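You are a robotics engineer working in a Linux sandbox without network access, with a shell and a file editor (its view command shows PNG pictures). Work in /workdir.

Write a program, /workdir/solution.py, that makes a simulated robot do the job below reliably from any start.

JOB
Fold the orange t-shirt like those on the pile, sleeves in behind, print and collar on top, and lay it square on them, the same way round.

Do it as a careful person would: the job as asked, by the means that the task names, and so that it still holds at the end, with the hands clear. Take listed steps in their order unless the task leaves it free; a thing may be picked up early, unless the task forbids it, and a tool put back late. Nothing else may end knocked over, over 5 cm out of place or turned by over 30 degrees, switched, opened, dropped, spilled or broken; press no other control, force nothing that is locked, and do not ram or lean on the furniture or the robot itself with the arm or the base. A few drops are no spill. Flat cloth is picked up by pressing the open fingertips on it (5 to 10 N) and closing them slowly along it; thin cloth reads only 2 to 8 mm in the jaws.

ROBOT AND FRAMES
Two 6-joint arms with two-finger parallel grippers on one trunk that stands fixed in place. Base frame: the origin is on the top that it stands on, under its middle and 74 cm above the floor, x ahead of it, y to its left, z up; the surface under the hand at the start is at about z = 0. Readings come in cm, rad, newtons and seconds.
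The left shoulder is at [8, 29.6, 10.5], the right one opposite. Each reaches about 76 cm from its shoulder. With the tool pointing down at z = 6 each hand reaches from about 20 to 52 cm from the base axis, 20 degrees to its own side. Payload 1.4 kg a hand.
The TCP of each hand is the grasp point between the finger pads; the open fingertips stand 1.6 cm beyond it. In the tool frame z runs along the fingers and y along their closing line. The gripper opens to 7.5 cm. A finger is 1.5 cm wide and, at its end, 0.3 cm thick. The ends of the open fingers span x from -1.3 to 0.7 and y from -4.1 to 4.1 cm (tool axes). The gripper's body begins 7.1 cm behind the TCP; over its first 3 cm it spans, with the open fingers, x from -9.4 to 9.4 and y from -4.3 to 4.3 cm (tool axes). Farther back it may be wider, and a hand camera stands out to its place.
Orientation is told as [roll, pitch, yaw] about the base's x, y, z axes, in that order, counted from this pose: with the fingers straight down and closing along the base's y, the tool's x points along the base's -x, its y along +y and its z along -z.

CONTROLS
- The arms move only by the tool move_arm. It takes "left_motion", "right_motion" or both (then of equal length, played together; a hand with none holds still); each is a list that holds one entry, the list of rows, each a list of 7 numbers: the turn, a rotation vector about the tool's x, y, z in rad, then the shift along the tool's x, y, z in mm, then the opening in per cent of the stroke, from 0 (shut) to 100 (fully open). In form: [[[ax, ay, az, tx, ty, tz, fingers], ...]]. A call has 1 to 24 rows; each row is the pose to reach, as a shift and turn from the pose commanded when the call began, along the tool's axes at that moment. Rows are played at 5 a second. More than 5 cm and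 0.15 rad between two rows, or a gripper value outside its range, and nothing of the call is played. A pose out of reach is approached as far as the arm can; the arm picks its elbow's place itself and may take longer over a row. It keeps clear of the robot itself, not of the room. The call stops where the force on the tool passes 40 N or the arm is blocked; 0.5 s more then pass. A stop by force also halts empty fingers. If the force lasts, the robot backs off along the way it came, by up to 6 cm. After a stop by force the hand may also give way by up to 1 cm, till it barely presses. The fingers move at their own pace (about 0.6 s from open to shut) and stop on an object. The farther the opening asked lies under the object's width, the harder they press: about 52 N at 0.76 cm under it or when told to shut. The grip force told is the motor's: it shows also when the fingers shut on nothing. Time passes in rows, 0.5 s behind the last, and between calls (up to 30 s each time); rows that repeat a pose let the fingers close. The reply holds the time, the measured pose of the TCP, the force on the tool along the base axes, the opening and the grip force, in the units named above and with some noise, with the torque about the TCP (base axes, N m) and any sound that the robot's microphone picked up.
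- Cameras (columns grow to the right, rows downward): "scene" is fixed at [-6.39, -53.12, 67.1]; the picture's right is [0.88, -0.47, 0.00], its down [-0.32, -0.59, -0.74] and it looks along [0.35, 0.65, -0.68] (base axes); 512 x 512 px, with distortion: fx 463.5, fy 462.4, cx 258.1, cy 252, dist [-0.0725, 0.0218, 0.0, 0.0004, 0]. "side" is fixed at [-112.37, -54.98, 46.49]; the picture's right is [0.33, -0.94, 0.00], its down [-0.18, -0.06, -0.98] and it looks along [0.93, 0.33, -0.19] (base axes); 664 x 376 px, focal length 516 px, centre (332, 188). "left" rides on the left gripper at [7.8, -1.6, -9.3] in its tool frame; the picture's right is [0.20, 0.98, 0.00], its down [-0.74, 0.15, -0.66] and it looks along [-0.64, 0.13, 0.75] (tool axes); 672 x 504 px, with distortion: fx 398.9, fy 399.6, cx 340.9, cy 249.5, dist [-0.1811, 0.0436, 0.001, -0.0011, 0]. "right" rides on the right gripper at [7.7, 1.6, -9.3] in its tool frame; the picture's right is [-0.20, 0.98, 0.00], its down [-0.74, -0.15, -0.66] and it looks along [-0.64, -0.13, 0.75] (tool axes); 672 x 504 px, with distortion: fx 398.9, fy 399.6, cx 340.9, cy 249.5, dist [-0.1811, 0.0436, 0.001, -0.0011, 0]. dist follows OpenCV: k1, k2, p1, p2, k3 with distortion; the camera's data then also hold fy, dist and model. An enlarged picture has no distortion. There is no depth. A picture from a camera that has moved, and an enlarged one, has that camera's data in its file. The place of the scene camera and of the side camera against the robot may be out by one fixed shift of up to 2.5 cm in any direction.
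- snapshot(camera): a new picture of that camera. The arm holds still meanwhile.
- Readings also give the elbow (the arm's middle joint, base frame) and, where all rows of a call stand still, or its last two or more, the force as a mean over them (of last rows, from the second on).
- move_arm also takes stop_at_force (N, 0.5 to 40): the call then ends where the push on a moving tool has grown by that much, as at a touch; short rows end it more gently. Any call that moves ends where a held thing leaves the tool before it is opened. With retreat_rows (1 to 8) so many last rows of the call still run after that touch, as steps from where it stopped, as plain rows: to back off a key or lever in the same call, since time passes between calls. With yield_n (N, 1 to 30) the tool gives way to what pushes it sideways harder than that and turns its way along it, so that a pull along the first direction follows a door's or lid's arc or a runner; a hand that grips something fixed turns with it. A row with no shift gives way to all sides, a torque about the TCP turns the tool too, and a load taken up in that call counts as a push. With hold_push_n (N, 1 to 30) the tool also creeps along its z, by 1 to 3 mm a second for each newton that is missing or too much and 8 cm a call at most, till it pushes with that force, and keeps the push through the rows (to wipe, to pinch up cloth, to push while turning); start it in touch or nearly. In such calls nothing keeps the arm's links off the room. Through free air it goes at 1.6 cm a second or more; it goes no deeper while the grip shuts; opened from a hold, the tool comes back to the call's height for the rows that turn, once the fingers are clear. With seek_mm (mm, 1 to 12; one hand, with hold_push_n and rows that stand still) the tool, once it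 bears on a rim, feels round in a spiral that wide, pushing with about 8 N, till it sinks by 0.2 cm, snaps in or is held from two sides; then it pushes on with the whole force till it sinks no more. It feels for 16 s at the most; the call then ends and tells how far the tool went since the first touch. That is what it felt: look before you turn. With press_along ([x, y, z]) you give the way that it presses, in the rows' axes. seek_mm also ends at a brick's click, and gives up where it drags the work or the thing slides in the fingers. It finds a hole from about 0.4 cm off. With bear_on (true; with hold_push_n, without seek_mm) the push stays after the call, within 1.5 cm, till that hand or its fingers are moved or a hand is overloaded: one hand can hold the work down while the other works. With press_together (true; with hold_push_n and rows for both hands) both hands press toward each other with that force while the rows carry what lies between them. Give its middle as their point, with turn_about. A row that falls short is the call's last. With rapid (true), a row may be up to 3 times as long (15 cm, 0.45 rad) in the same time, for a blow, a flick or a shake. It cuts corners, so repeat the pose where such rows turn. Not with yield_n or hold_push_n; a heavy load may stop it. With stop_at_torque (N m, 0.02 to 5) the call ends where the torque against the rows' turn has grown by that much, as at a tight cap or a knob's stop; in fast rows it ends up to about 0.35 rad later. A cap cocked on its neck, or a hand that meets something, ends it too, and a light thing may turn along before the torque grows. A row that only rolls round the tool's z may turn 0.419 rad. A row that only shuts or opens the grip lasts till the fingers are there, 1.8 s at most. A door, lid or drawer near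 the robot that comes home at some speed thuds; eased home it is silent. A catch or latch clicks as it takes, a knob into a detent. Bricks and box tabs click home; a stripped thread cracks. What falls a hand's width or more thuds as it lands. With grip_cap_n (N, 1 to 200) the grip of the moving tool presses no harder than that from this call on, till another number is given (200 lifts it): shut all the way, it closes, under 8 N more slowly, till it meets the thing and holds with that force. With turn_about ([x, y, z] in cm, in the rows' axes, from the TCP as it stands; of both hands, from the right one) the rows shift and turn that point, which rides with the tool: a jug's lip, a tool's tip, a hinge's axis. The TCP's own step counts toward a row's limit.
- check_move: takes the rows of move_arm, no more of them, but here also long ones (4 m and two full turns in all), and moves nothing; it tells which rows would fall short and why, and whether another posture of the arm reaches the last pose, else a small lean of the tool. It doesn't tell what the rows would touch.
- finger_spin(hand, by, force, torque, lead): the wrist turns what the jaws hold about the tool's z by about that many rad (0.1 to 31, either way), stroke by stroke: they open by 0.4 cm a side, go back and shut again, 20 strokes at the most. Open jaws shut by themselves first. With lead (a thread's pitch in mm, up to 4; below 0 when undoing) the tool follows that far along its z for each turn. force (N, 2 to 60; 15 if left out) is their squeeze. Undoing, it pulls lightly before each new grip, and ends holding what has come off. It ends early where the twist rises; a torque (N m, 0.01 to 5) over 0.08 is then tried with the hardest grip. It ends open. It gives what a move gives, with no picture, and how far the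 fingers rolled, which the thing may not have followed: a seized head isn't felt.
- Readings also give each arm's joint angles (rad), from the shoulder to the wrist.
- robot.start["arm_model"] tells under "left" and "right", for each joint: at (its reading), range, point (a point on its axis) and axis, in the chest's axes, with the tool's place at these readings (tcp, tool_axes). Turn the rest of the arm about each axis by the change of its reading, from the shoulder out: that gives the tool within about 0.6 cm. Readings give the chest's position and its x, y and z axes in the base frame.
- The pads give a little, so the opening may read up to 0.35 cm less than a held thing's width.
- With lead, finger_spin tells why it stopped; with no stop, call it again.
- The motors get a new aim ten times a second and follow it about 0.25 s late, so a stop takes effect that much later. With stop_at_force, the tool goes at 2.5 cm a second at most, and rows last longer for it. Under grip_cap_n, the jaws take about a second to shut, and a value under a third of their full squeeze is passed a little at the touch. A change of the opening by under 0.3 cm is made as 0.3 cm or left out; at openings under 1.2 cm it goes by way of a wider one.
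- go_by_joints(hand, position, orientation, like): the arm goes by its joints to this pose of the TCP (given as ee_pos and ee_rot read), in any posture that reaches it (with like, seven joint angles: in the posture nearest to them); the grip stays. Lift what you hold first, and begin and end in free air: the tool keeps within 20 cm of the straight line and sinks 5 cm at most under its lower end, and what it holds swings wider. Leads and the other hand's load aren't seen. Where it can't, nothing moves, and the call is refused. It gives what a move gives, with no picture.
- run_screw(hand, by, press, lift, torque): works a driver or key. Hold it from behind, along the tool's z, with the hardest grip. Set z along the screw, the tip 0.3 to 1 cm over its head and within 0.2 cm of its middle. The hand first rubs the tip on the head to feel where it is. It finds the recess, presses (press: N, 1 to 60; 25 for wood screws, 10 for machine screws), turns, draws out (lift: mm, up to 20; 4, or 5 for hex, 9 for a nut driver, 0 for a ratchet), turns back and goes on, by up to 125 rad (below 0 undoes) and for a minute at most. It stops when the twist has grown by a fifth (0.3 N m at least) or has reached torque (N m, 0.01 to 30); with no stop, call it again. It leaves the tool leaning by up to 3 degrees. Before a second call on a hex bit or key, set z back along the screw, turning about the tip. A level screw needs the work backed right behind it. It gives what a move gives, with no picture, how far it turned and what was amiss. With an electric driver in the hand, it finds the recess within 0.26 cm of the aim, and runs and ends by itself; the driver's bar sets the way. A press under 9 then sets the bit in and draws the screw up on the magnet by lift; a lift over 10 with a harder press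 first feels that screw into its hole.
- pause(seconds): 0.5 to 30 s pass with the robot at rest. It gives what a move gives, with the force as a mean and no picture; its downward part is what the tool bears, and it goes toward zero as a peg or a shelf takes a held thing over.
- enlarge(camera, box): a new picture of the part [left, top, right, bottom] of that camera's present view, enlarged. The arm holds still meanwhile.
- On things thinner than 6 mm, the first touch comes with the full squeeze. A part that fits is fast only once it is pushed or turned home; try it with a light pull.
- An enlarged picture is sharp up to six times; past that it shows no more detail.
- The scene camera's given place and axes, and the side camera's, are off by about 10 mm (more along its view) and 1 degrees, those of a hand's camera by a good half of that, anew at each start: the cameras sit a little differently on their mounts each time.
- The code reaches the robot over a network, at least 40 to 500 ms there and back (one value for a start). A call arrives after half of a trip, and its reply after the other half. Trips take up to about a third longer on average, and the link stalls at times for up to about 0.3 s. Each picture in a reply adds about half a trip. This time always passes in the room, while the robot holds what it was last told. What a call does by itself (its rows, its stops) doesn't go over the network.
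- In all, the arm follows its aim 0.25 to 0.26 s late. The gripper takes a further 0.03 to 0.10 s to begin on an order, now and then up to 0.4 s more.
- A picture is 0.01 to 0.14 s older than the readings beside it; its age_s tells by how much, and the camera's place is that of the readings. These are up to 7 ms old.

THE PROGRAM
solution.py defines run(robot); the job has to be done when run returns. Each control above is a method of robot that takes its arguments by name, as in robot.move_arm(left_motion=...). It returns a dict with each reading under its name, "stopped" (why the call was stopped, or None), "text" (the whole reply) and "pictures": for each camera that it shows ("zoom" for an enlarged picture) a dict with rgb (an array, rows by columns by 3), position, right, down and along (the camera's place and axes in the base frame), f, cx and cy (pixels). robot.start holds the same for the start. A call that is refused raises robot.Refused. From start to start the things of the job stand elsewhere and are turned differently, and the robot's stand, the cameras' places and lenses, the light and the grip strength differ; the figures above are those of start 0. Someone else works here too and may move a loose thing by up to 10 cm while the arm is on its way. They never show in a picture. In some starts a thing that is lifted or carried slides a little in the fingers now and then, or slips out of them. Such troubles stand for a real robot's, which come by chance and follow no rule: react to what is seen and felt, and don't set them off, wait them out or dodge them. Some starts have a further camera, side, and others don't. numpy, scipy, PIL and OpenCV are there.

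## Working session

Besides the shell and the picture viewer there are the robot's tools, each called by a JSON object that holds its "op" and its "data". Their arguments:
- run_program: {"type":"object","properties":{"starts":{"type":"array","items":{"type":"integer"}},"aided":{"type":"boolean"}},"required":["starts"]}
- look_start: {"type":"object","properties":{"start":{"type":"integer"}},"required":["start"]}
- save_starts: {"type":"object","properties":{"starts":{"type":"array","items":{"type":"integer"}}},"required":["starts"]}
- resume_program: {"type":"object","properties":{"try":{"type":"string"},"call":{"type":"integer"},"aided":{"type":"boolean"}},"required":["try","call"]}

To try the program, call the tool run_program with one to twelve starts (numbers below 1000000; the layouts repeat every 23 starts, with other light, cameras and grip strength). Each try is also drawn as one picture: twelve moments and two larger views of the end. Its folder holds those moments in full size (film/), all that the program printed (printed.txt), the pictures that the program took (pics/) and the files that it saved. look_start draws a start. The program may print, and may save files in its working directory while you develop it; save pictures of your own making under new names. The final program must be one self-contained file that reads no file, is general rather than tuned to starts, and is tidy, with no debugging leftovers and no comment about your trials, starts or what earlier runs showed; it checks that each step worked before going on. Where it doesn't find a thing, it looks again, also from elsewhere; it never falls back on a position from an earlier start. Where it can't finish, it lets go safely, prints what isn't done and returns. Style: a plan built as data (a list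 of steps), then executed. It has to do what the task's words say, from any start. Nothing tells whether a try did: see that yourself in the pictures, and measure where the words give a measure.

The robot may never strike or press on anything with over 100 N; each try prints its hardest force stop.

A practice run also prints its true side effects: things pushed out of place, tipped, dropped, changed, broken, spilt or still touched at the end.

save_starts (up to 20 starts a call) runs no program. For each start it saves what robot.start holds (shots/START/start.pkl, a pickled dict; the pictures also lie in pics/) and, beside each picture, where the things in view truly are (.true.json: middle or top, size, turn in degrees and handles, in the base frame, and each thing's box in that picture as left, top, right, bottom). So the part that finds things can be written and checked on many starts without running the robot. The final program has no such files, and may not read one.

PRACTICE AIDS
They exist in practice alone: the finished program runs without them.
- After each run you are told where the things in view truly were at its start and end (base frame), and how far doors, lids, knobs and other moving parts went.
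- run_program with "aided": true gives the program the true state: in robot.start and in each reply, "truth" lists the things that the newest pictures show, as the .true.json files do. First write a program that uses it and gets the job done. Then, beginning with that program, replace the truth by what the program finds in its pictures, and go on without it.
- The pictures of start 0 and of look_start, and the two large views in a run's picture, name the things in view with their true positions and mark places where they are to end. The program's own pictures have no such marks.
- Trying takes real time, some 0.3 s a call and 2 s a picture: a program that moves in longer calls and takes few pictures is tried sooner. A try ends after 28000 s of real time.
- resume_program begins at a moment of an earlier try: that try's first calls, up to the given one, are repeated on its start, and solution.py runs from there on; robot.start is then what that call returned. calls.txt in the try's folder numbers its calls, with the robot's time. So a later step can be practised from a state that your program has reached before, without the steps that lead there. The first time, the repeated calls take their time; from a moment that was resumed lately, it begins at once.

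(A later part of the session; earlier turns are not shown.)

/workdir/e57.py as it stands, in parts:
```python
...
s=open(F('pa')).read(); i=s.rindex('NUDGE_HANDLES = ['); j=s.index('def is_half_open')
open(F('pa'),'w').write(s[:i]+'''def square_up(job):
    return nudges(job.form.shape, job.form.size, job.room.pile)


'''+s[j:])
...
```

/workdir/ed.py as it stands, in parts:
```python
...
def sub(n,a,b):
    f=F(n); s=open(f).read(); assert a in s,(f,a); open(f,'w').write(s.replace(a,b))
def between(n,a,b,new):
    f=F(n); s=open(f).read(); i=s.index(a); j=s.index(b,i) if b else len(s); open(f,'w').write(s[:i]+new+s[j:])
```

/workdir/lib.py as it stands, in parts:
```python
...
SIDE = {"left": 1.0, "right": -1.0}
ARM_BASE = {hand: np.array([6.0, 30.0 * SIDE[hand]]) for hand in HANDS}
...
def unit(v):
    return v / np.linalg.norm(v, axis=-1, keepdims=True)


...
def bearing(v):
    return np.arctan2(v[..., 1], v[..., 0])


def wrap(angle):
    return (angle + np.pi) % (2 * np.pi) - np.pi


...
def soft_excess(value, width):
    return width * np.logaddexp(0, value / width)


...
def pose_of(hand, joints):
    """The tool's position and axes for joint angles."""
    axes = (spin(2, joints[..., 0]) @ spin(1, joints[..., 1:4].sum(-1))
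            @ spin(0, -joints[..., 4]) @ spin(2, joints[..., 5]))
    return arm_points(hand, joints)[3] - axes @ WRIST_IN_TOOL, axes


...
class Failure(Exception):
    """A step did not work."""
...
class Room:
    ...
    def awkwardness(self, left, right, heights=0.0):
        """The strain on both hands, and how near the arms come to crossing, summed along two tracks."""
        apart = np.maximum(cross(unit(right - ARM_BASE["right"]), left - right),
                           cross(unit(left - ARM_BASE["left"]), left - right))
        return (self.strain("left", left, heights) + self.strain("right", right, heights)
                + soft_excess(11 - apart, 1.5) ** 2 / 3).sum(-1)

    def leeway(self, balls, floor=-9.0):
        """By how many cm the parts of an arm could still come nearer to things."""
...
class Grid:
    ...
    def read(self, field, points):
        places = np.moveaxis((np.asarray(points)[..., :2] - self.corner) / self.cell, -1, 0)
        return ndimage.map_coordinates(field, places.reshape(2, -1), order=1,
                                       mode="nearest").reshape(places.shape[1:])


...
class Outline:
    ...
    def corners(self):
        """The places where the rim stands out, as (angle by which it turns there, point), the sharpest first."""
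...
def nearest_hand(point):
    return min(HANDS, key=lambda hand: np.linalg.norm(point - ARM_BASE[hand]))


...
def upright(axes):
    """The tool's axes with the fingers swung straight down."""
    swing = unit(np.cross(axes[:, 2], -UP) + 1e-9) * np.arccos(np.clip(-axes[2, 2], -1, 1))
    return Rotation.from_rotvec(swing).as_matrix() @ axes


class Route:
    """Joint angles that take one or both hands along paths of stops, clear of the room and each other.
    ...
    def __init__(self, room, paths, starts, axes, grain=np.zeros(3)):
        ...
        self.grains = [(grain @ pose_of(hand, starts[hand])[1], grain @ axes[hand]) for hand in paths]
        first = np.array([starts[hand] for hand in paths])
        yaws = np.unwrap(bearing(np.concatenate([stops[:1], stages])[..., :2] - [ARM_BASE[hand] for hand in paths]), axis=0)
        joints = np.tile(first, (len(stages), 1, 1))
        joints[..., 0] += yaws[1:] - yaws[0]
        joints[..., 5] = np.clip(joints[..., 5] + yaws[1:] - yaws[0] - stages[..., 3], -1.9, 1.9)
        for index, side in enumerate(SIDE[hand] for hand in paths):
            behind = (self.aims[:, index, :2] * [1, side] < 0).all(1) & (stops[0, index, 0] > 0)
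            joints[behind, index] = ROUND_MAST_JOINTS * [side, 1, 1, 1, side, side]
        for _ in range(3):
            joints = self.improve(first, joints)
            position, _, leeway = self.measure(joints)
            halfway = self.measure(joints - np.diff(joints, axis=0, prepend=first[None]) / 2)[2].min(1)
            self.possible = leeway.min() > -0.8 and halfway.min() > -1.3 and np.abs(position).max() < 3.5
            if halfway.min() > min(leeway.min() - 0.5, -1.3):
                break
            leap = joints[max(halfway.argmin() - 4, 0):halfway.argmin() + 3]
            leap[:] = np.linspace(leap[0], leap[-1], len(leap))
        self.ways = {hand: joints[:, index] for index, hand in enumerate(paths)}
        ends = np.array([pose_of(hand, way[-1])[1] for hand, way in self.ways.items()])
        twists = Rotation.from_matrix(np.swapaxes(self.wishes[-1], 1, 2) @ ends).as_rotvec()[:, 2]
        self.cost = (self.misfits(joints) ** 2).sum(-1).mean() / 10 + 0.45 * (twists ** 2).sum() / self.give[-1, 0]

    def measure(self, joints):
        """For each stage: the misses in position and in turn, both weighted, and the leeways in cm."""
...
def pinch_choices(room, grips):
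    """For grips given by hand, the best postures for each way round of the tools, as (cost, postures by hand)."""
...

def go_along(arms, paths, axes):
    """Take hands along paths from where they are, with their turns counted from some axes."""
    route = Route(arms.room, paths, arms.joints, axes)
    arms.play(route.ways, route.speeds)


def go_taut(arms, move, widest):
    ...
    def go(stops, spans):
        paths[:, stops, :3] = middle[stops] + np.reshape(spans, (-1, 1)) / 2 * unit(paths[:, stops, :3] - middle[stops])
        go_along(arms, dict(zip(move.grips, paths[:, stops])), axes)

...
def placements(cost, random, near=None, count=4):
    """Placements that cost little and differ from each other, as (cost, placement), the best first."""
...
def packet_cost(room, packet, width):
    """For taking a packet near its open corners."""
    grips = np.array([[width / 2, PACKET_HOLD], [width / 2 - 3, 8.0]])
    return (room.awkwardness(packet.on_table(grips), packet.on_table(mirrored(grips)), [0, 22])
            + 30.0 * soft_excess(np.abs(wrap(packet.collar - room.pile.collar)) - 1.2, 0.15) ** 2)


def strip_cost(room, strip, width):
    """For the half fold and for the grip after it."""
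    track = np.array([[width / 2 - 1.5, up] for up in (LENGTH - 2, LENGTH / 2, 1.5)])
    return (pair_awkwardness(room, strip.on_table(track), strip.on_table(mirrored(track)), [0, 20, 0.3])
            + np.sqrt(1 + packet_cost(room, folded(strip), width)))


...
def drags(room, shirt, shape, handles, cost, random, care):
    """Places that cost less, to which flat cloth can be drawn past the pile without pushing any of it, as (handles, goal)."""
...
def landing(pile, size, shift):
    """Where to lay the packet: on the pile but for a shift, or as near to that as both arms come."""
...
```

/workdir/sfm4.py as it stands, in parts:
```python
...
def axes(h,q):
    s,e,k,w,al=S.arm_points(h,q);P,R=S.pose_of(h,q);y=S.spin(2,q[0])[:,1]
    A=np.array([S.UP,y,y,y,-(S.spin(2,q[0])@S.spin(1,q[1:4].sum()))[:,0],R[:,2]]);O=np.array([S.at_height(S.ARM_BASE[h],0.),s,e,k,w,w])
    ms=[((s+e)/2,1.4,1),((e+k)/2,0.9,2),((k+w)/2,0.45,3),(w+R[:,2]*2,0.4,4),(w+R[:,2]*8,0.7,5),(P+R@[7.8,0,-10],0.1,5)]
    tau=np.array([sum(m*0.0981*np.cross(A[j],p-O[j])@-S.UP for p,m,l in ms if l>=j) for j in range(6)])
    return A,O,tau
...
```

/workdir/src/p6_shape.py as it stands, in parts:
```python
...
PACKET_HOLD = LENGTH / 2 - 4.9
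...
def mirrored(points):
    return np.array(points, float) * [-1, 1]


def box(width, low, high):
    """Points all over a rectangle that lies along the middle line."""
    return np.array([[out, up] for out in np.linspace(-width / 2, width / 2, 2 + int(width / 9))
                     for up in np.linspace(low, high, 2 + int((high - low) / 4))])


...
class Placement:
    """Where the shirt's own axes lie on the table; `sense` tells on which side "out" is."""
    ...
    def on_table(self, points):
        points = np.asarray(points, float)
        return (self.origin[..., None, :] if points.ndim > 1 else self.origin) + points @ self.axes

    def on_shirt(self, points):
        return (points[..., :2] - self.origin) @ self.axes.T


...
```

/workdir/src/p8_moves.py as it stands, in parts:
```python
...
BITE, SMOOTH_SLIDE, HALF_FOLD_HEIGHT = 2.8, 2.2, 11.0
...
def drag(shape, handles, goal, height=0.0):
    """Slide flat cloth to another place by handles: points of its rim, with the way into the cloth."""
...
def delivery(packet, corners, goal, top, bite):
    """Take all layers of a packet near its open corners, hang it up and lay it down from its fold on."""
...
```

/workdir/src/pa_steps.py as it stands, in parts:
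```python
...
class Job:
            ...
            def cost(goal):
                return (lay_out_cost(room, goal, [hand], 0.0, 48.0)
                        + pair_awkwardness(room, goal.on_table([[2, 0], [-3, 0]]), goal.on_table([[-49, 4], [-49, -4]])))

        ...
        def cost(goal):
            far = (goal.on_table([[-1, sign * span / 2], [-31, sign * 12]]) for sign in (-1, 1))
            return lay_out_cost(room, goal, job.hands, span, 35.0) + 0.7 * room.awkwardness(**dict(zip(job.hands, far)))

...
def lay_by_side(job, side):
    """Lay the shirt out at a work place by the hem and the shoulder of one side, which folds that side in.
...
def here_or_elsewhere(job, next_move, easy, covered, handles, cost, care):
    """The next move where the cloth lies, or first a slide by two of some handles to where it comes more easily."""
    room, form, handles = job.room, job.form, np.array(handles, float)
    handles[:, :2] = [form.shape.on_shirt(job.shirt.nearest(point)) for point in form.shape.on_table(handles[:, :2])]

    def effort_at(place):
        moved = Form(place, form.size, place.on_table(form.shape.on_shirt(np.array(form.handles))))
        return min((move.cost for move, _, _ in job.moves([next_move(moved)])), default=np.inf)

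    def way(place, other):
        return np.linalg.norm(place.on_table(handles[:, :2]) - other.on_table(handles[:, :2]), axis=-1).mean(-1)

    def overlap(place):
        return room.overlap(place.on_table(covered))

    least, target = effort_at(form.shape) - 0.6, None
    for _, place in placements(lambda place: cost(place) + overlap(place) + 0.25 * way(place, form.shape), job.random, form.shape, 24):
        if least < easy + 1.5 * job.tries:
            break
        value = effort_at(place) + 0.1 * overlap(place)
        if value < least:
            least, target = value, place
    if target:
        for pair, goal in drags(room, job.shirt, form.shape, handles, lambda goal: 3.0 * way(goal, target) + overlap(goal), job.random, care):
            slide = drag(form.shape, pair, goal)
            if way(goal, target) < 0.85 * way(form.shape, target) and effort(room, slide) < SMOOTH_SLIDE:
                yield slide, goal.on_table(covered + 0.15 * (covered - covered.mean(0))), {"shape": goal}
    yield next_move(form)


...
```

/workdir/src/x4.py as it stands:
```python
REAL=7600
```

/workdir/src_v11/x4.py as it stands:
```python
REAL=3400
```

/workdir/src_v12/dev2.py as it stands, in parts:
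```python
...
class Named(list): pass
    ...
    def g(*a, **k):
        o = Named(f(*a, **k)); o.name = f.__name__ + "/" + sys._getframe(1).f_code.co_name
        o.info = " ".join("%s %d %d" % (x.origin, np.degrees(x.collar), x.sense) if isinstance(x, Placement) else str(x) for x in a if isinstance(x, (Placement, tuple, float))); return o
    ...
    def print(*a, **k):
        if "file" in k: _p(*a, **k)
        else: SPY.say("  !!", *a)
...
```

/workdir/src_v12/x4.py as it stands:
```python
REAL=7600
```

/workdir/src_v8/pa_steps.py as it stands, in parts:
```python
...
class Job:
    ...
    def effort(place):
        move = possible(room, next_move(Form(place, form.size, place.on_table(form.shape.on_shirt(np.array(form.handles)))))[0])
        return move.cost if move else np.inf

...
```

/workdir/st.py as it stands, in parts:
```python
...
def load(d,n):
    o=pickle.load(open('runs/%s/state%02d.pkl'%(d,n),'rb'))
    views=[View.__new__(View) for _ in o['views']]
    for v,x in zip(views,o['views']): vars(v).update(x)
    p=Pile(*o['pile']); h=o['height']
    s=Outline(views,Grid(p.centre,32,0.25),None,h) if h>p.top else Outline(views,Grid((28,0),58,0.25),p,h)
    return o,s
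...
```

View /workdir/v/m.png

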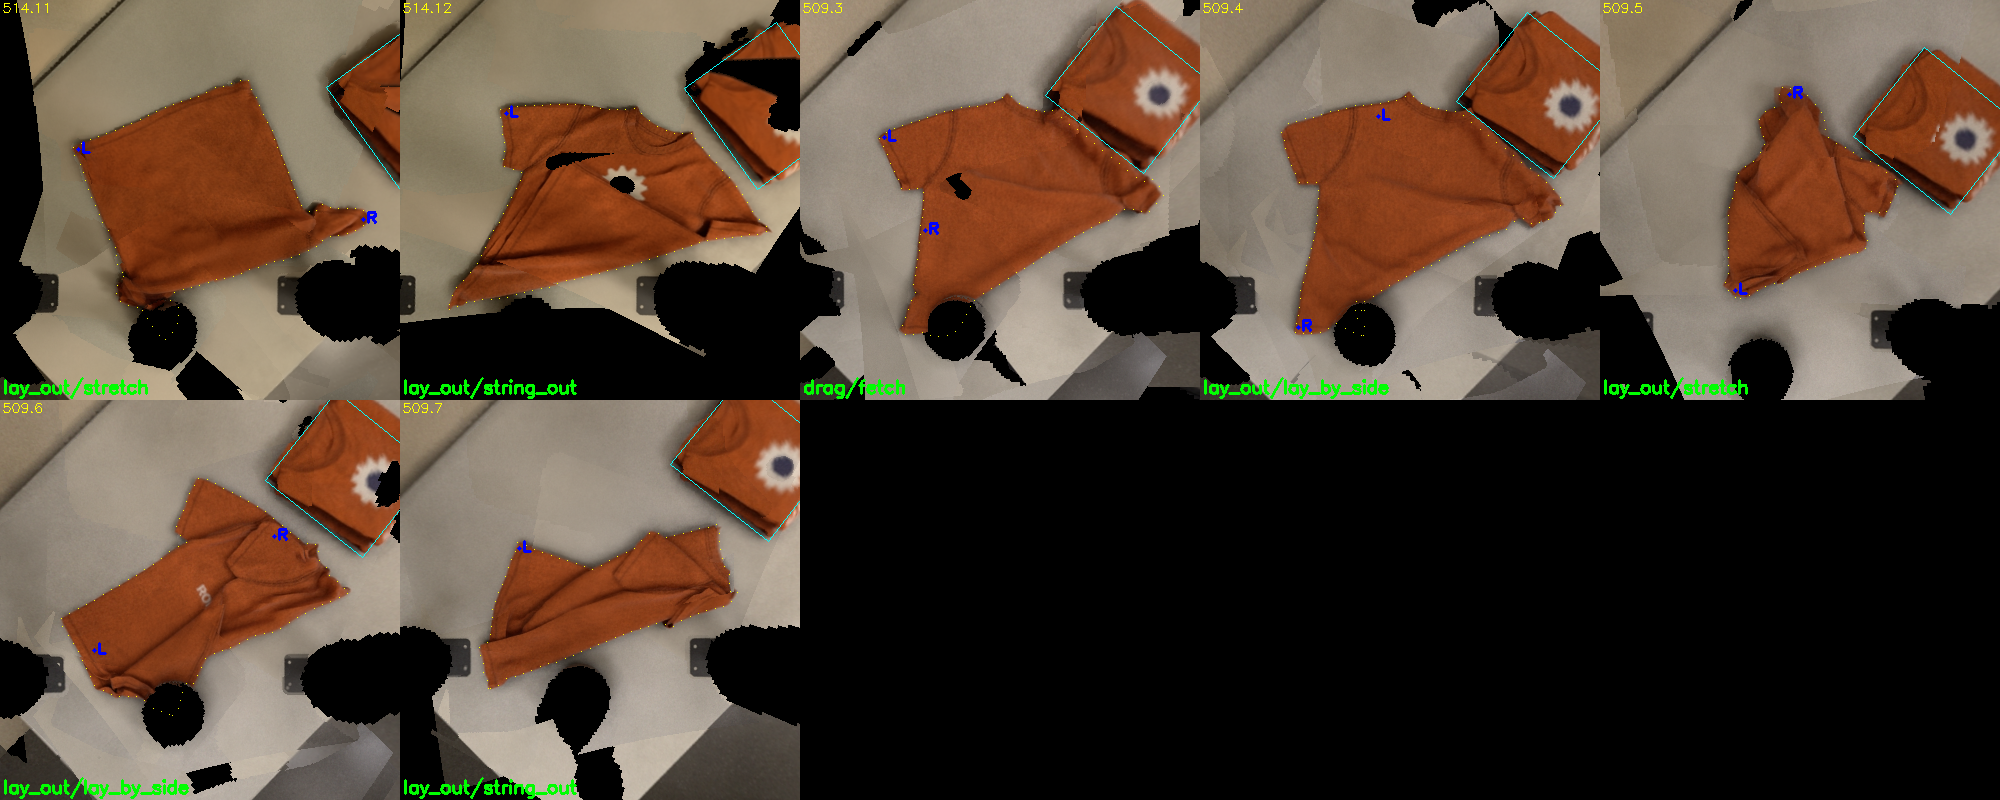

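```bash
cd /workdir && export OMP_NUM_THREADS=1; cat dry4.py; cat > w27.py <<'EOF'
import re,glob,collections
R=collections.defaultdict(list)
for d in sorted(glob.glob('runs/04[2-5]_start*')):
    L=open(d+'/brief.txt').read().split('\nLOOK')
    for a,b in zip(L,L[1:]):
        m=re.findall(r'> lay_out/lay_by_side.*cost ([\d.]+)',a); s=re.search(r'sides ([\d.]+)',a)
        if m and s and float(s.group(1))>0.78 and 'too little' not in a:
            n=re.search(r'sides ([\d.]+)',b); R[min(int(float(m[-1])//1.5),6)*1.5].append('ok is_half_open' in b or bool(n and float(n.group(1))>0.8))
print({k:'%d/%d'%(sum(v),len(v)) for k,v in sorted(R.items())})
EOF
python w27.py; grep -h "lay_by_side" runs/045_start509/brief.txt | head -1
```

```text
# planning-only chain from the work place on:  dry4.py seed layouts...
from maps import *
import lib,sys,time,st
np.set_printoptions(precision=1, suppress=True)
W=18.8; rng=np.random.default_rng(int(sys.argv[1])); ims=[]
def noisy(P,s=1.0):
    c=P.on_table([0,15]); a=P.collar+s*0.05*rng.normal(); return Placement(c+s*1.2*rng.normal(size=2)-15*heading(a),a,P.sense)
SH=[np.minimum(PATTERN,[W/2,99]),np.clip(PATTERN,[-W/2,-9],[W/2,99]),CORNERS*[W+1.5,22.8]]
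Job.find_pile_again=lambda *a:None
for k in map(int,sys.argv[2:]):
    t=time.process_time(); job=Job.__new__(Job); job.room=room=room_of(k); job.random=rng; job.width=W; job.tries=0; job.balked=[]; out='L%d'%k; shapes=[]
    places=sorted(((*p,h) for h in (HANDS,HANDS[::-1]) for p in placements(lambda s:spread_cost(room,s,W,h),rng)),key=lambda p:p[0])
    P=noisy(places[0][1]); n=0; job.free_place=P.on_table([-3,23])
    for _ in range(9):
        poly=P.on_table(SH[n]); job.shirt=s=st.from_mask(inside(poly,st.G.points),np.zeros(st.G.points.shape[:2],bool),st.G); s.views=0; lib.find_marks=lambda v,sh,h:at_height(P.on_table([[0,7.5],[0,21.5]]),h); lib.crease_area=lambda *a:0; shapes.append((poly,[(200,0,0),(0,140,0),(0,0,255)][n]))
        job.form=[lambda:as_half_open(s,W,0.8),lambda:as_strip(s,P,W),lambda:as_packet(s,P,np.array([W+1.5,22.8]))][n]()
        if not job.form: out+=' noform'; break
        for options,cov,known in PLAN[n+1].propose(job):
            m=possible(room,options)
            if m: break
        else: out+=' STUCK'; break
        slid=list(known)==['shape']; miss=max(abs(Rotation.from_matrix(m.route.wishes[-1,i].T@pose_of(h,m.route.ways[h][-1])[1]).as_rotvec()[2]) for i,h in enumerate(m.grips))
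        if slid: G=known['shape']; out+=' slide%.1f(%.0f,%.0f)'%(m.cost,np.linalg.norm(G.on_table([0,15])-P.on_table([0,15])),np.degrees(wrap(G.collar-P.collar))); P=noisy(G,.4); job.tries+=1; continue
        out+=' %s%.1f/%.0f'%('FHD'[n],m.cost,np.degrees(miss)); n+=1; job.tries=0
        if n==2: P=noisy(folded(P),.4)
        if n==3: out+=' short %.1f'%np.linalg.norm(known["shape"].origin-square_on(room.pile,job.form.size).origin); break
    print(out,'cpu%.0f'%(time.process_time()-t),flush=True); cv2.imwrite('/tmp/map%02d.png'%k,mapimg(room,shapes,'L%d'%k,0.38))
{0.0: '129/142', 1.5: '55/62', 3.0: '3/3', 4.5: '0/1', 7.5: '1/1', 9.0: '1/1'}
  > lay_out/lay_by_side [ 42.  -13.1] 45 1 (26.0, 36.5) 40.5 49.0 6.0 cost 2.9 after 0 R[ 1.1 12. ] L[39.1 -2.5]
```

```bash
cd /workdir && export OMP_NUM_THREADS=1; cat > e_tmp.py <<'EOF'
from ed import *
sub('p7',"joints[behind, index] = ROUND","joints[behind & behind[-1], index] = ROUND")
sub('p7',"""            if halfway.min() > min(""","""            self.collides = min(leeway.min(), halfway.min()) < -2.5
            if halfway.min() > min(""")
sub('p7','''def go_along(arms, paths, axes):
    """Take hands along paths from where they are, with their turns counted from some axes."""
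    route = Route(arms.room, paths, arms.joints, axes)
''','''def go_along(arms, paths, axes, careful=False):
    """Take hands along paths from where they are, with their turns counted from some axes."""
    route = Route(arms.room, paths, arms.joints, axes)
    if careful and route.collides:
        raise Failure("the hands have no room to go on")
''')
sub('p7',"paths[:, stops])), axes)","paths[:, stops])), axes, careful=True)")
between('pa',"    least, target = effort_at","    yield next_move(form)",'''    def targets():
        """Easy places as soon as they are found, then the others that are better than the present one."""
        here, enough, better = effort_at(form.shape) - 0.6, easy + 1.5 * job.tries, []
        if here < enough:
            return
        for _, place in placements(lambda place: cost(place) + overlap(place) + 0.25 * way(place, form.shape),
                                   job.random, form.shape, 24):
            value = effort_at(place) + 0.1 * overlap(place)
            if value < enough:
                yield place
            elif value < here:
                better.append((value, place))
        yield from (place for _, place in sorted(better, key=lambda entry: entry[0]))

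    for target in itertools.islice(targets(), 4):
        for pair, goal in drags(room, job.shirt, form.shape, handles, lambda goal: 3.0 * way(goal, target) + overlap(goal),
                                job.random, care):
            slide = drag(form.shape, pair, goal)
            if way(goal, target) < 0.85 * way(form.shape, target) and effort(room, slide) < SMOOTH_SLIDE:
                yield slide, goal.on_table(covered + 0.15 * (covered - covered.mean(0))), {"shape": goal}
''')
EOF
python e_tmp.py; ./build.sh src/dev2.py src/x4.py; sed -n '/^def here_or_elsewhere/,/^def fold_side/p' src/pa_steps.py | tail -8; (timeout 500 python dry4.py 2 11 11 11 11 11 11 11 11 > /tmp/a.txt 2>&1 & timeout 500 python dry4.py 3 1 12 21 3 5 22 14 3 5 22 > /tmp/d4.txt 2>&1; wait); cat /tmp/a.txt /tmp/d4.txt | cut -c1-200
```

```text
                                job.random, care):
            slide = drag(form.shape, pair, goal)
            if way(goal, target) < 0.85 * way(form.shape, target) and effort(room, slide) < SMOOTH_SLIDE:
                yield slide, goal.on_table(covered + 0.15 * (covered - covered.mean(0))), {"shape": goal}
    yield next_move(form)


def fold_side(job):
L11 F0.7/8 slide0.6(11,57) slide0.5(14,39) slide0.5(4,41) H2.6/18 slide1.3(5,12) D3.1/10 short 0.6 cpu18
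L11 F1.8/9 slide0.8(9,75) slide1.8(19,70) H3.2/35 slide1.4(9,12) D2.0/12 short 0.6 cpu18
L11 F0.7/20 slide0.7(10,-5) H2.6/22 slide1.8(14,69) D2.2/19 short 0.6 cpu13
L11 F1.6/8 slide1.1(8,66) slide0.5(21,60) slide0.8(5,26) H5.0/47 slide1.3(5,9) D1.9/11 short 0.6 cpu19
L11 F0.8/20 slide0.8(10,66) slide1.8(21,82) H3.0/31 slide1.3(8,7) D1.9/10 short 0.6 cpu18
L11 F0.6/18 slide0.6(8,5) H2.5/26 slide0.7(11,95) D1.6/8 short 0.6 cpu13
L11 F0.6/18 slide0.7(8,-8) slide1.4(6,77) slide1.6(14,66) H2.4/20 slide1.3(4,13) D1.8/11 short 0.6 cpu21
L11 F0.4/12 slide1.0(8,66) slide1.8(21,79) H3.3/28 slide1.3(6,9) D2.0/9 short 0.6 cpu17
L1 F0.2/2 slide1.9(21,-75) slide1.2(4,14) H1.9/3 slide1.3(6,-31) D2.7/5 short 3.6 cpu29
L12 F0.2/2 slide1.5(25,-37) H2.1/6 D9.5/63 short 3.9 cpu47
L21 F0.2/2 slide0.1(9,-39) H2.6/24 slide2.1(13,-42) slide0.4(1,-14) D1.9/5 short 2.7 cpu20
L3 F0.6/15 slide1.0(9,41) slide0.4(17,46) slide0.5(4,25) H3.3/26 slide1.3(3,21) D2.5/10 short 0.6 cpu26
L5 F0.8/19 slide0.7(8,-81) slide1.1(15,-42) slide0.4(1,1) H3.5/30 D2.0/12 short 0.6 cpu10
L22 F0.5/18 slide1.0(12,-102) slide1.0(8,-52) H3.2/8 D2.8/13 short 0.6 cpu8
L14 F0.2/7 slide0.6(29,-84) H2.0/14 slide1.3(6,-8) D2.2/6 short 0.6 cpu8
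L3 F0.5/20 slide0.9(10,52) slide0.3(17,46) slide0.4(5,22) H2.5/15 slide1.4(4,18) slide1.2(0,-1) D3.5/13 short 0.6 cpu20
L5 F0.5/14 slide0.7(5,-80) slide0.7(17,-50) H2.9/25 slide1.3(5,10) D2.0/9 short 0.6 cpu14
L22 F0.9/20 slide0.5(10,-83) H3.2/24 D2.1/16 short 0.6 cpu5
```

```bash
cd /workdir && export OMP_NUM_THREADS=1; cat > e_tmp.py <<'EOF'
from ed import *
between('pa',"    def targets():","    yield next_move(form)",'''    def targets():
        """Easy places as soon as they are found, then the others that are better than the present one."""
        better = []
        for _, place in placements(lambda place: cost(place) + overlap(place) + 0.25 * way(place, form.shape),
                                   job.random, form.shape, 24):
            value = effort_at(place) + 0.1 * overlap(place)
            if value < enough:
                yield place
            elif value < here:
                better.append((value, place))
        yield from (place for _, place in sorted(better, key=lambda entry: entry[0]))

    here, enough, rough = effort_at(form.shape) - 0.6, easy + 1.5 * job.tries, []
    for target in itertools.islice(targets(), 4 * (here > enough)):
        for pair, goal in drags(room, job.shirt, form.shape, handles, lambda goal: 3.0 * way(goal, target) + overlap(goal),
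                                job.random, care):
            if way(goal, target) < 0.85 * way(form.shape, target):
                slide = drag(form.shape, pair, goal), goal.on_table(1.15 * covered - 0.15 * covered.mean(0)), {"shape": goal}
                rough.append((effort(room, slide[0]), slide))
                if rough[-1][0] < SMOOTH_SLIDE:
                    yield rough.pop()[1]
    yield from (slide for value, slide in sorted(rough, key=lambda entry: entry[0]) if value < min(here - 2.5, 5.0))
''')
sub('pa',"4 * (here > enough)","4 if here > enough else 0")
EOF
python e_tmp.py; ./build.sh src/dev2.py src/x4.py;  (timeout 500 python dry4.py 3 1 12 21 12 1 > /tmp/a.txt 2>&1 & timeout 500 python dry4.py 4 12 1 21 12 1 21 > /tmp/d4.txt 2>&1; wait); cat /tmp/a.txt /tmp/d4.txt | cut -c1-200
```

```text
L1 F0.2/2 slide1.9(21,-75) slide1.2(4,14) H1.9/3 slide1.3(6,-31) D2.7/5 short 3.6 cpu30
L12 F0.2/2 slide1.5(25,-37) H2.1/6 D9.5/63 short 3.9 cpu47
L21 F0.2/2 slide0.1(9,-39) H2.6/24 slide2.1(13,-42) slide0.4(1,-14) D1.9/5 short 2.7 cpu19
L12 F0.3/2 slide0.3(13,-40) H2.1/16 slide2.0(12,-49) slide0.4(0,-7) D2.5/5 short 3.9 cpu17
L1 F0.3/2 slide1.6(21,-68) slide1.2(4,-6) H1.8/24 slide1.2(5,-18) D3.0/7 short 3.6 cpu18
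L12 F0.2/2 slide1.5(18,-65) H2.0/5 slide1.2(4,-29) D2.5/5 short 3.9 cpu19
L1 F0.2/1 slide2.0(16,-65) H2.3/3 slide1.4(9,-34) slide0.5(0,3) D2.1/6 short 3.6 cpu35
L21 F0.2/2 slide0.1(12,-42) H2.6/18 slide2.0(11,-44) slide1.2(1,-1) D2.5/12 short 2.7 cpu17
L12 F0.2/2 slide1.4(20,-65) H2.2/8 slide0.2(5,-26) D2.6/5 short 3.8 cpu21
L1 F0.2/2 slide1.9(19,-62) H2.3/5 slide1.3(4,-25) D2.7/6 short 3.6 cpu17
L21 F0.2/2 slide1.6(19,-75) slide1.3(9,15) H3.3/28 slide1.4(5,-27) slide1.2(4,-3) D2.5/20 short 2.7 cpu46
```

```bash
cd /workdir && export OMP_NUM_THREADS=1; sed 's/^        for options,cov,known in PLAN/        if n==2: pickle.dump((job.room,job.form,job.shirt,job.free_place),open("\/tmp\/j.pkl","wb"))\n&/; s/^import lib,/import pickle,lib,/' dry4.py > dry5.py; python dry5.py 3 1 12; cat > w28.py <<'EOF'
from st import *
room,form,shirt,free=pickle.load(open('/tmp/j.pkl','rb')); pile=room.pile; size=form.size
print(form.shape.origin,np.degrees(wrap(form.shape.collar)),pile.centre,np.degrees(pile.collar))
for sf in (0,1.5,3):
    goal=landing(pile,size,sf*unit(free-pile.centre)-0.6*pile.axes[1]); out='%s %.0f: '%(goal.origin,np.degrees(goal.collar))
    E=lambda place: effort(room,delivery(place,place.on_table(form.shape.on_shirt(np.array(form.handles))),goal,4.0,4.8))
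    out+='here %.1f '%E(form.shape); h=box(size[0],0,size[1])
    for c,place in list(placements(lambda p: packet_cost(room,p,size[0])+room.overlap(p.on_table(h))+0.25*np.linalg.norm(p.on_table(h)-form.shape.on_table(h),axis=-1).mean(-1),np.random.default_rng(0),form.shape,24))[:24 if not sf else 0]:
        out+='(%.0f,%.0f,%.0f)=%.1f '%(*place.origin,np.degrees(wrap(place.collar)),E(place))
    print(out)
EOF
python w28.py
```

```text
L1 F0.2/2 slide1.9(21,-75) slide1.2(4,14) H1.9/3 slide1.3(6,-31) D2.7/5 short 3.6 cpu28
L12 F0.2/2 slide1.5(25,-37) H2.1/6 D9.5/63 short 3.9 cpu44
[31.9 -3.7] 41.507447703299285 [-19.  -15.2] -33.0
[-27.7 -12.8] -32: here inf (27,-2,23)=9.1 (27,0,15)=9.2 (27,-6,28)=9.0 (24,1,21)=inf (27,3,7)=9.4 (24,1,11)=9.2 (26,-4,13)=9.2 (23,-3,26)=9.0 (29,5,0)=9.3 (27,-1,5)=10.7 (26,-2,33)=9.1 (25,7,4)=9.2 (26,-5,38)=9.1 (27,8,-5)=9.3 (25,3,-2)=9.3 (26,5,16)=9.1 (28,4,-9)=9.6 (24,-6,22)=inf (31,1,2)=18.3 (31,7,-8)=9.6 (29,-9,35)=12.4 (28,9,-15)=3.1 (22,4,19)=9.1 (21,-3,15)=9.0 
[-27.4 -13.2] -27: here inf 
[-27.  -13.5] -23: here inf 
```

```bash
cd /workdir && export OMP_NUM_THREADS=1; cat > w28.py <<'EOF'
from st import *
np.set_printoptions(precision=2)
room,form,shirt,free=pickle.load(open('/tmp/j.pkl','rb')); pile=room.pile; size=form.size; print(size,pile.top,form.shape.on_shirt(np.array(form.handles)))
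for sf in (0,1.5):
  goal=landing(pile,size,sf*unit(free-pile.centre)-0.6*pile.axes[1])
  for p in ((27,0,15),(27,8,-5),(28,9,-15)):
    place=Placement(p[:2],np.radians(p[2]),-1); grips=delivery(place,place.on_table(form.shape.on_shirt(np.array(form.handles))),goal,pile.top,4.8)[0]
    for cost,postures in pinch_choices(room,grips):
        r=Route(room,{h:g.path for h,g in grips.items()},{h:w[3]+(w[1]-w[2])/2 for h,w in postures.items()},{h:upright(pose_of(h,w[3])[1]) for h,w in postures.items()},grips['left'].grain)
        J=np.stack([r.ways[h] for h in r.hands],1); pos,_,lee=r.measure(J)
        print(sf,p,'pinch %.1f'%cost,[round(w[3][5],1) for w in postures.values()],r.possible,'%.1f'%r.cost,'pos %.1f@%d lee %.1f@%d'%(np.abs(pos).max(),np.abs(pos).max(1).argmax(),lee.min(),lee.min(1).argmin()),len(J),J[-1,0],J[-1,1,5].round(1))
EOF
python w28.py | sed 's/np.float64//g'
```

```text
[20.31 22.71] 4.1 [[  9.84  18.24]
 [-10.48  18.95]]
0 (27, 0, 15) pinch 7.0 [(-0.5), (-0.1)] True 2.2 pos 1.4@19 lee -0.3@19 26 [-1.74  0.6   1.32  0.9  -0.13 -1.36] 2.0
0 (27, 8, -5) pinch 7.1 [(-0.2), (0.3)] True 2.2 pos 1.5@18 lee -0.3@18 25 [-1.75  0.6   1.32  0.87 -0.13 -1.18] 2.0
0 (28, 9, -15) pinch 7.1 [(0.0), (0.4)] True 2.4 pos 1.5@18 lee -0.3@18 25 [-1.75  0.6   1.33  0.83 -0.15 -0.98] 2.0
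0 (28, 9, -15) pinch 2.0 [(-0.1), (-1.9)] True 1.1 pos 1.3@18 lee -0.3@18 25 [-1.76  0.6   1.31  0.87 -0.12 -1.06] 0.6
1.5 (27, 0, 15) pinch 6.4 [(-0.5), (-0.1)] True 1.9 pos 1.5@18 lee -0.3@18 25 [-1.73  0.59  1.33  0.94 -0.14 -1.33] 2.0
1.5 (27, 8, -5) pinch 6.4 [(-0.2), (0.3)] True 2.1 pos 1.5@18 lee -0.3@18 25 [-1.74  0.6   1.32  0.94 -0.12 -1.26] 2.0
1.5 (28, 9, -15) pinch 6.5 [(0.0), (0.4)] True 2.2 pos 1.5@18 lee -0.3@18 25 [-1.74  0.59  1.32  0.9  -0.14 -1.05] 2.0
1.5 (28, 9, -15) pinch 2.0 [(-0.1), (-1.9)] True 1.1 pos 1.4@18 lee -0.2@18 25 [-1.75  0.6   1.3   0.94 -0.08 -1.21] 0.5
```

```bash
cd /workdir && export OMP_NUM_THREADS=1; cat > e_tmp.py <<'EOF'
from ed import *
between('p9',"def packet_cost(","def strip_cost(",'''def packet_cost(room, packet, width):
    """For taking a packet near its open corners. A hand that is to swing behind the robot starts with its wrist wound back."""
    grips, hand = np.array([[width / 2, PACKET_HOLD], [width / 2 - 3, 8.0]]), nearest_hand(room.pile.centre)
    wound = SIDE[hand] * wrap(packet.collar - bearing(packet.on_table(grips[0] * [SIDE[hand], 1]) - ARM_BASE[hand]))
    turn = 0.85 - wound if room.pile.centre[0] < 0 else np.abs(wrap(packet.collar - room.pile.collar)) - 1.2
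    return (room.awkwardness(packet.on_table(grips), packet.on_table(mirrored(grips)), [0, 22])
            + 30.0 * soft_excess(turn, 0.15) ** 2)


''')
EOF
python e_tmp.py; ./build.sh src/dev2.py src/x4.py;  (timeout 500 python dry4.py 3 1 12 21 12 1 12 > /tmp/a.txt 2>&1 & timeout 500 python dry4.py 4 12 1 21 12 1 21 > /tmp/d4.txt 2>&1; wait); cat /tmp/a.txt /tmp/d4.txt | cut -c1-200
```

```text
L1 F0.2/2 slide1.8(19,-65) H1.8/10 slide1.3(3,-24) slide0.4(0,-2) slide0.3(1,-15) D2.3/8 short 3.5 cpu23
L12 F0.4/2 slide0.1(9,-31) H2.7/27 slide2.1(13,-38) slide0.3(2,-10) D3.2/5 short 3.9 cpu15
L21 F0.2/1 slide1.9(19,-70) slide0.1(1,-8) slide1.0(3,-4) H2.3/24 slide1.3(8,-14) D3.1/14 short 2.7 cpu16
L12 F0.2/2 slide1.8(22,-74) slide1.1(4,-10) H2.4/23 slide1.2(4,-11) slide0.2(0,0) D2.9/6 short 3.9 cpu17
L1 F0.2/4 slide0.2(11,-43) H2.6/25 slide2.0(14,-52) slide1.2(1,-3) D2.1/6 short 3.6 cpu17
L12 F0.2/2 slide2.1(20,-67) H1.7/8 slide1.2(5,-27) D2.8/5 short 3.9 cpu13
L12 F0.2/2 slide1.5(19,-69) H2.7/16 slide1.3(4,-26) D2.3/4 short 3.9 cpu13
L1 F0.2/1 slide1.7(20,-76) slide1.1(5,-9) H2.0/23 slide1.2(7,-22) D2.2/8 short 3.6 cpu19
L21 F0.2/2 slide0.1(16,-35) H2.3/8 slide1.7(10,-47) D2.8/19 short 2.7 cpu11
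L12 F0.2/1 slide2.1(18,-67) H2.2/2 slide1.4(4,-21) D2.7/4 short 3.9 cpu12
L1 F0.2/2 slide2.2(19,-68) H2.2/8 slide1.2(4,-24) D3.1/6 short 3.6 cpu11
L21 F0.2/2 slide1.8(19,-64) H2.6/6 slide1.3(4,-23) D2.5/8 short 2.7 cpu11
```

```bash
cd /workdir && cat build.sh && wc -l src/*.py && grep -n "as_stacked.info" src/*.py; awk 'length>120 {print FILENAME": "FNR": "length}' src/p*.py | head -40
```

```text
#!/bin/sh
cd /workdir; cat src/p[1-9a-c]_*.py > lib.py; cat lib.py "$@" > solution.py
    72 src/base0.py
     1 src/cfg.py
    74 src/dev.py
   160 src/dev2.py
    22 src/e1.py
    13 src/e10.py
    18 src/e11.py
    17 src/e12.py
    46 src/e13.py
    24 src/e14.py
    26 src/e15.py
    23 src/e16.py
    18 src/e17.py
    49 src/e2.py
    17 src/e20.py
    95 src/e3.py
   147 src/e4.py
   104 src/e5.py
    66 src/e6.py
    49 src/e7.py
    55 src/e8.py
    35 src/e9.py
    49 src/e_common.py
    78 src/kin0.py
    74 src/old_p3.py
   183 src/p1_body.py
   290 src/p2_motion.py
   121 src/p3_pictures.py
   135 src/p4_survey.py
   412 src/p5_eyes.py
   213 src/p6_shape.py
   271 src/p7_grip.py
   135 src/p8_moves.py
   121 src/p9_places.py
   320 src/pa_steps.py
    67 src/pb_plan.py
    57 src/x1.py
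    66 src/x2.py
     3 src/x3.py
     1 src/x4.py
     3 src/x5.py
  3730 total
src/p6_shape.py:210:    as_stacked.info = (4 * fit.fun[:-7].max(), fit.fun[-7:-3], size, crease_area(stack.views, shape, size, marks[1]))
src/p2_motion.py: 49: 127
src/p2_motion.py: 53: 132
src/p2_motion.py: 246: 124
src/p2_motion.py: 247: 129
src/p2_motion.py: 249: 121
src/p2_motion.py: 271: 124
src/p3_pictures.py: 101: 129
src/p5_eyes.py: 102: 128
src/p5_eyes.py: 245: 125
src/p5_eyes.py: 286: 122
src/p5_eyes.py: 398: 125
src/p5_eyes.py: 402: 137
src/p6_shape.py: 110: 129
src/p6_shape.py: 159: 126
src/p6_shape.py: 167: 126
src/p6_shape.py: 197: 121
src/p7_grip.py: 32: 124
src/p7_grip.py: 41: 124
src/p7_grip.py: 99: 121
src/p7_grip.py: 117: 123
src/p7_grip.py: 141: 123
src/p7_grip.py: 157: 121
src/p7_grip.py: 236: 123
src/p8_moves.py: 15: 122
src/p8_moves.py: 69: 122
src/p8_moves.py: 94: 125
src/p8_moves.py: 110: 123
src/p8_moves.py: 124: 125
src/p8_moves.py: 131: 121
src/p8_moves.py: 132: 126
src/p9_places.py: 35: 125
src/p9_places.py: 43: 127
src/p9_places.py: 69: 136
src/p9_places.py: 78: 126
src/p9_places.py: 100: 121
src/p9_places.py: 113: 134
src/pa_steps.py: 95: 121
src/pa_steps.py: 98: 126
src/pa_steps.py: 104: 124
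src/pa_steps.py: 110: 130
```

```bash
cd /workdir && cat src/pb_plan.py
```

```text
# ---------------------------------------------------------------- the plan

Step = collections.namedtuple("Step", "name propose check tries")
PLAN = [
    Step("spread the shirt on its face and fold one side in", spread, is_half_open, 80),
    Step("fold its other side in", fold_side, is_strip, 4),
    Step("fold its collar over onto its hem", fold_in_half, is_packet, 6),
    Step("lay it on the pile", deliver, is_stacked, 6),
    Step("set it square on the pile", square_up, is_square, 6),
]
MOST_MOVES = 110


def holds(job, step):
    form = step.check(job)
    if form:
        job.form, job.shape = form, form.shape
    return bool(form)


def steps_done(job, plan, before):
    """How many steps of the plan the shirt now shows to be done."""
    done = before
    while done < len(plan) and holds(job, plan[done]):
        done += 1
    while 0 < done <= before and not holds(job, plan[done - 1]):
        done -= 1
    return done


def execute(job, plan):
    """Work through the plan, yielding how many of its steps are done.

    After each move the shirt is looked at, twice if work seems undone, and the work goes on from the last step
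    whose outcome holds. A step that makes no headway sends it back to the beginning."""
    done = 0
    for _ in range(MOST_MOVES):
        before = done
        if job.tries < plan[done].tries and job.attempt(plan[done].propose(job)):
            done = steps_done(job, plan, before)
            if done < before:
                job.look(job.shirt.rim[::25])
                done = steps_done(job, plan, before)
        elif done:
            done, job.laid = 0, 99
        else:
            raise Failure("no move is left to try")
        job.tries = job.tries + 1 if done == before else 0
        yield done
        if done == len(plan):
            return
    raise Failure("too many moves did not work")


def run(robot):
    job, done = Job(robot), 0
    try:
        job.explore()
        for done in execute(job, PLAN):
            pass
        print("The shirt is folded and lies square on the pile.")
    except (Failure, robot.Refused) as failure:
        with contextlib.suppress(Failure, robot.Refused):
            let_go(job.arms, job.free_place)
        print(f"Stopped, as {failure}. Not done: {'; '.join(step.name for step in PLAN[done:])}.")
```

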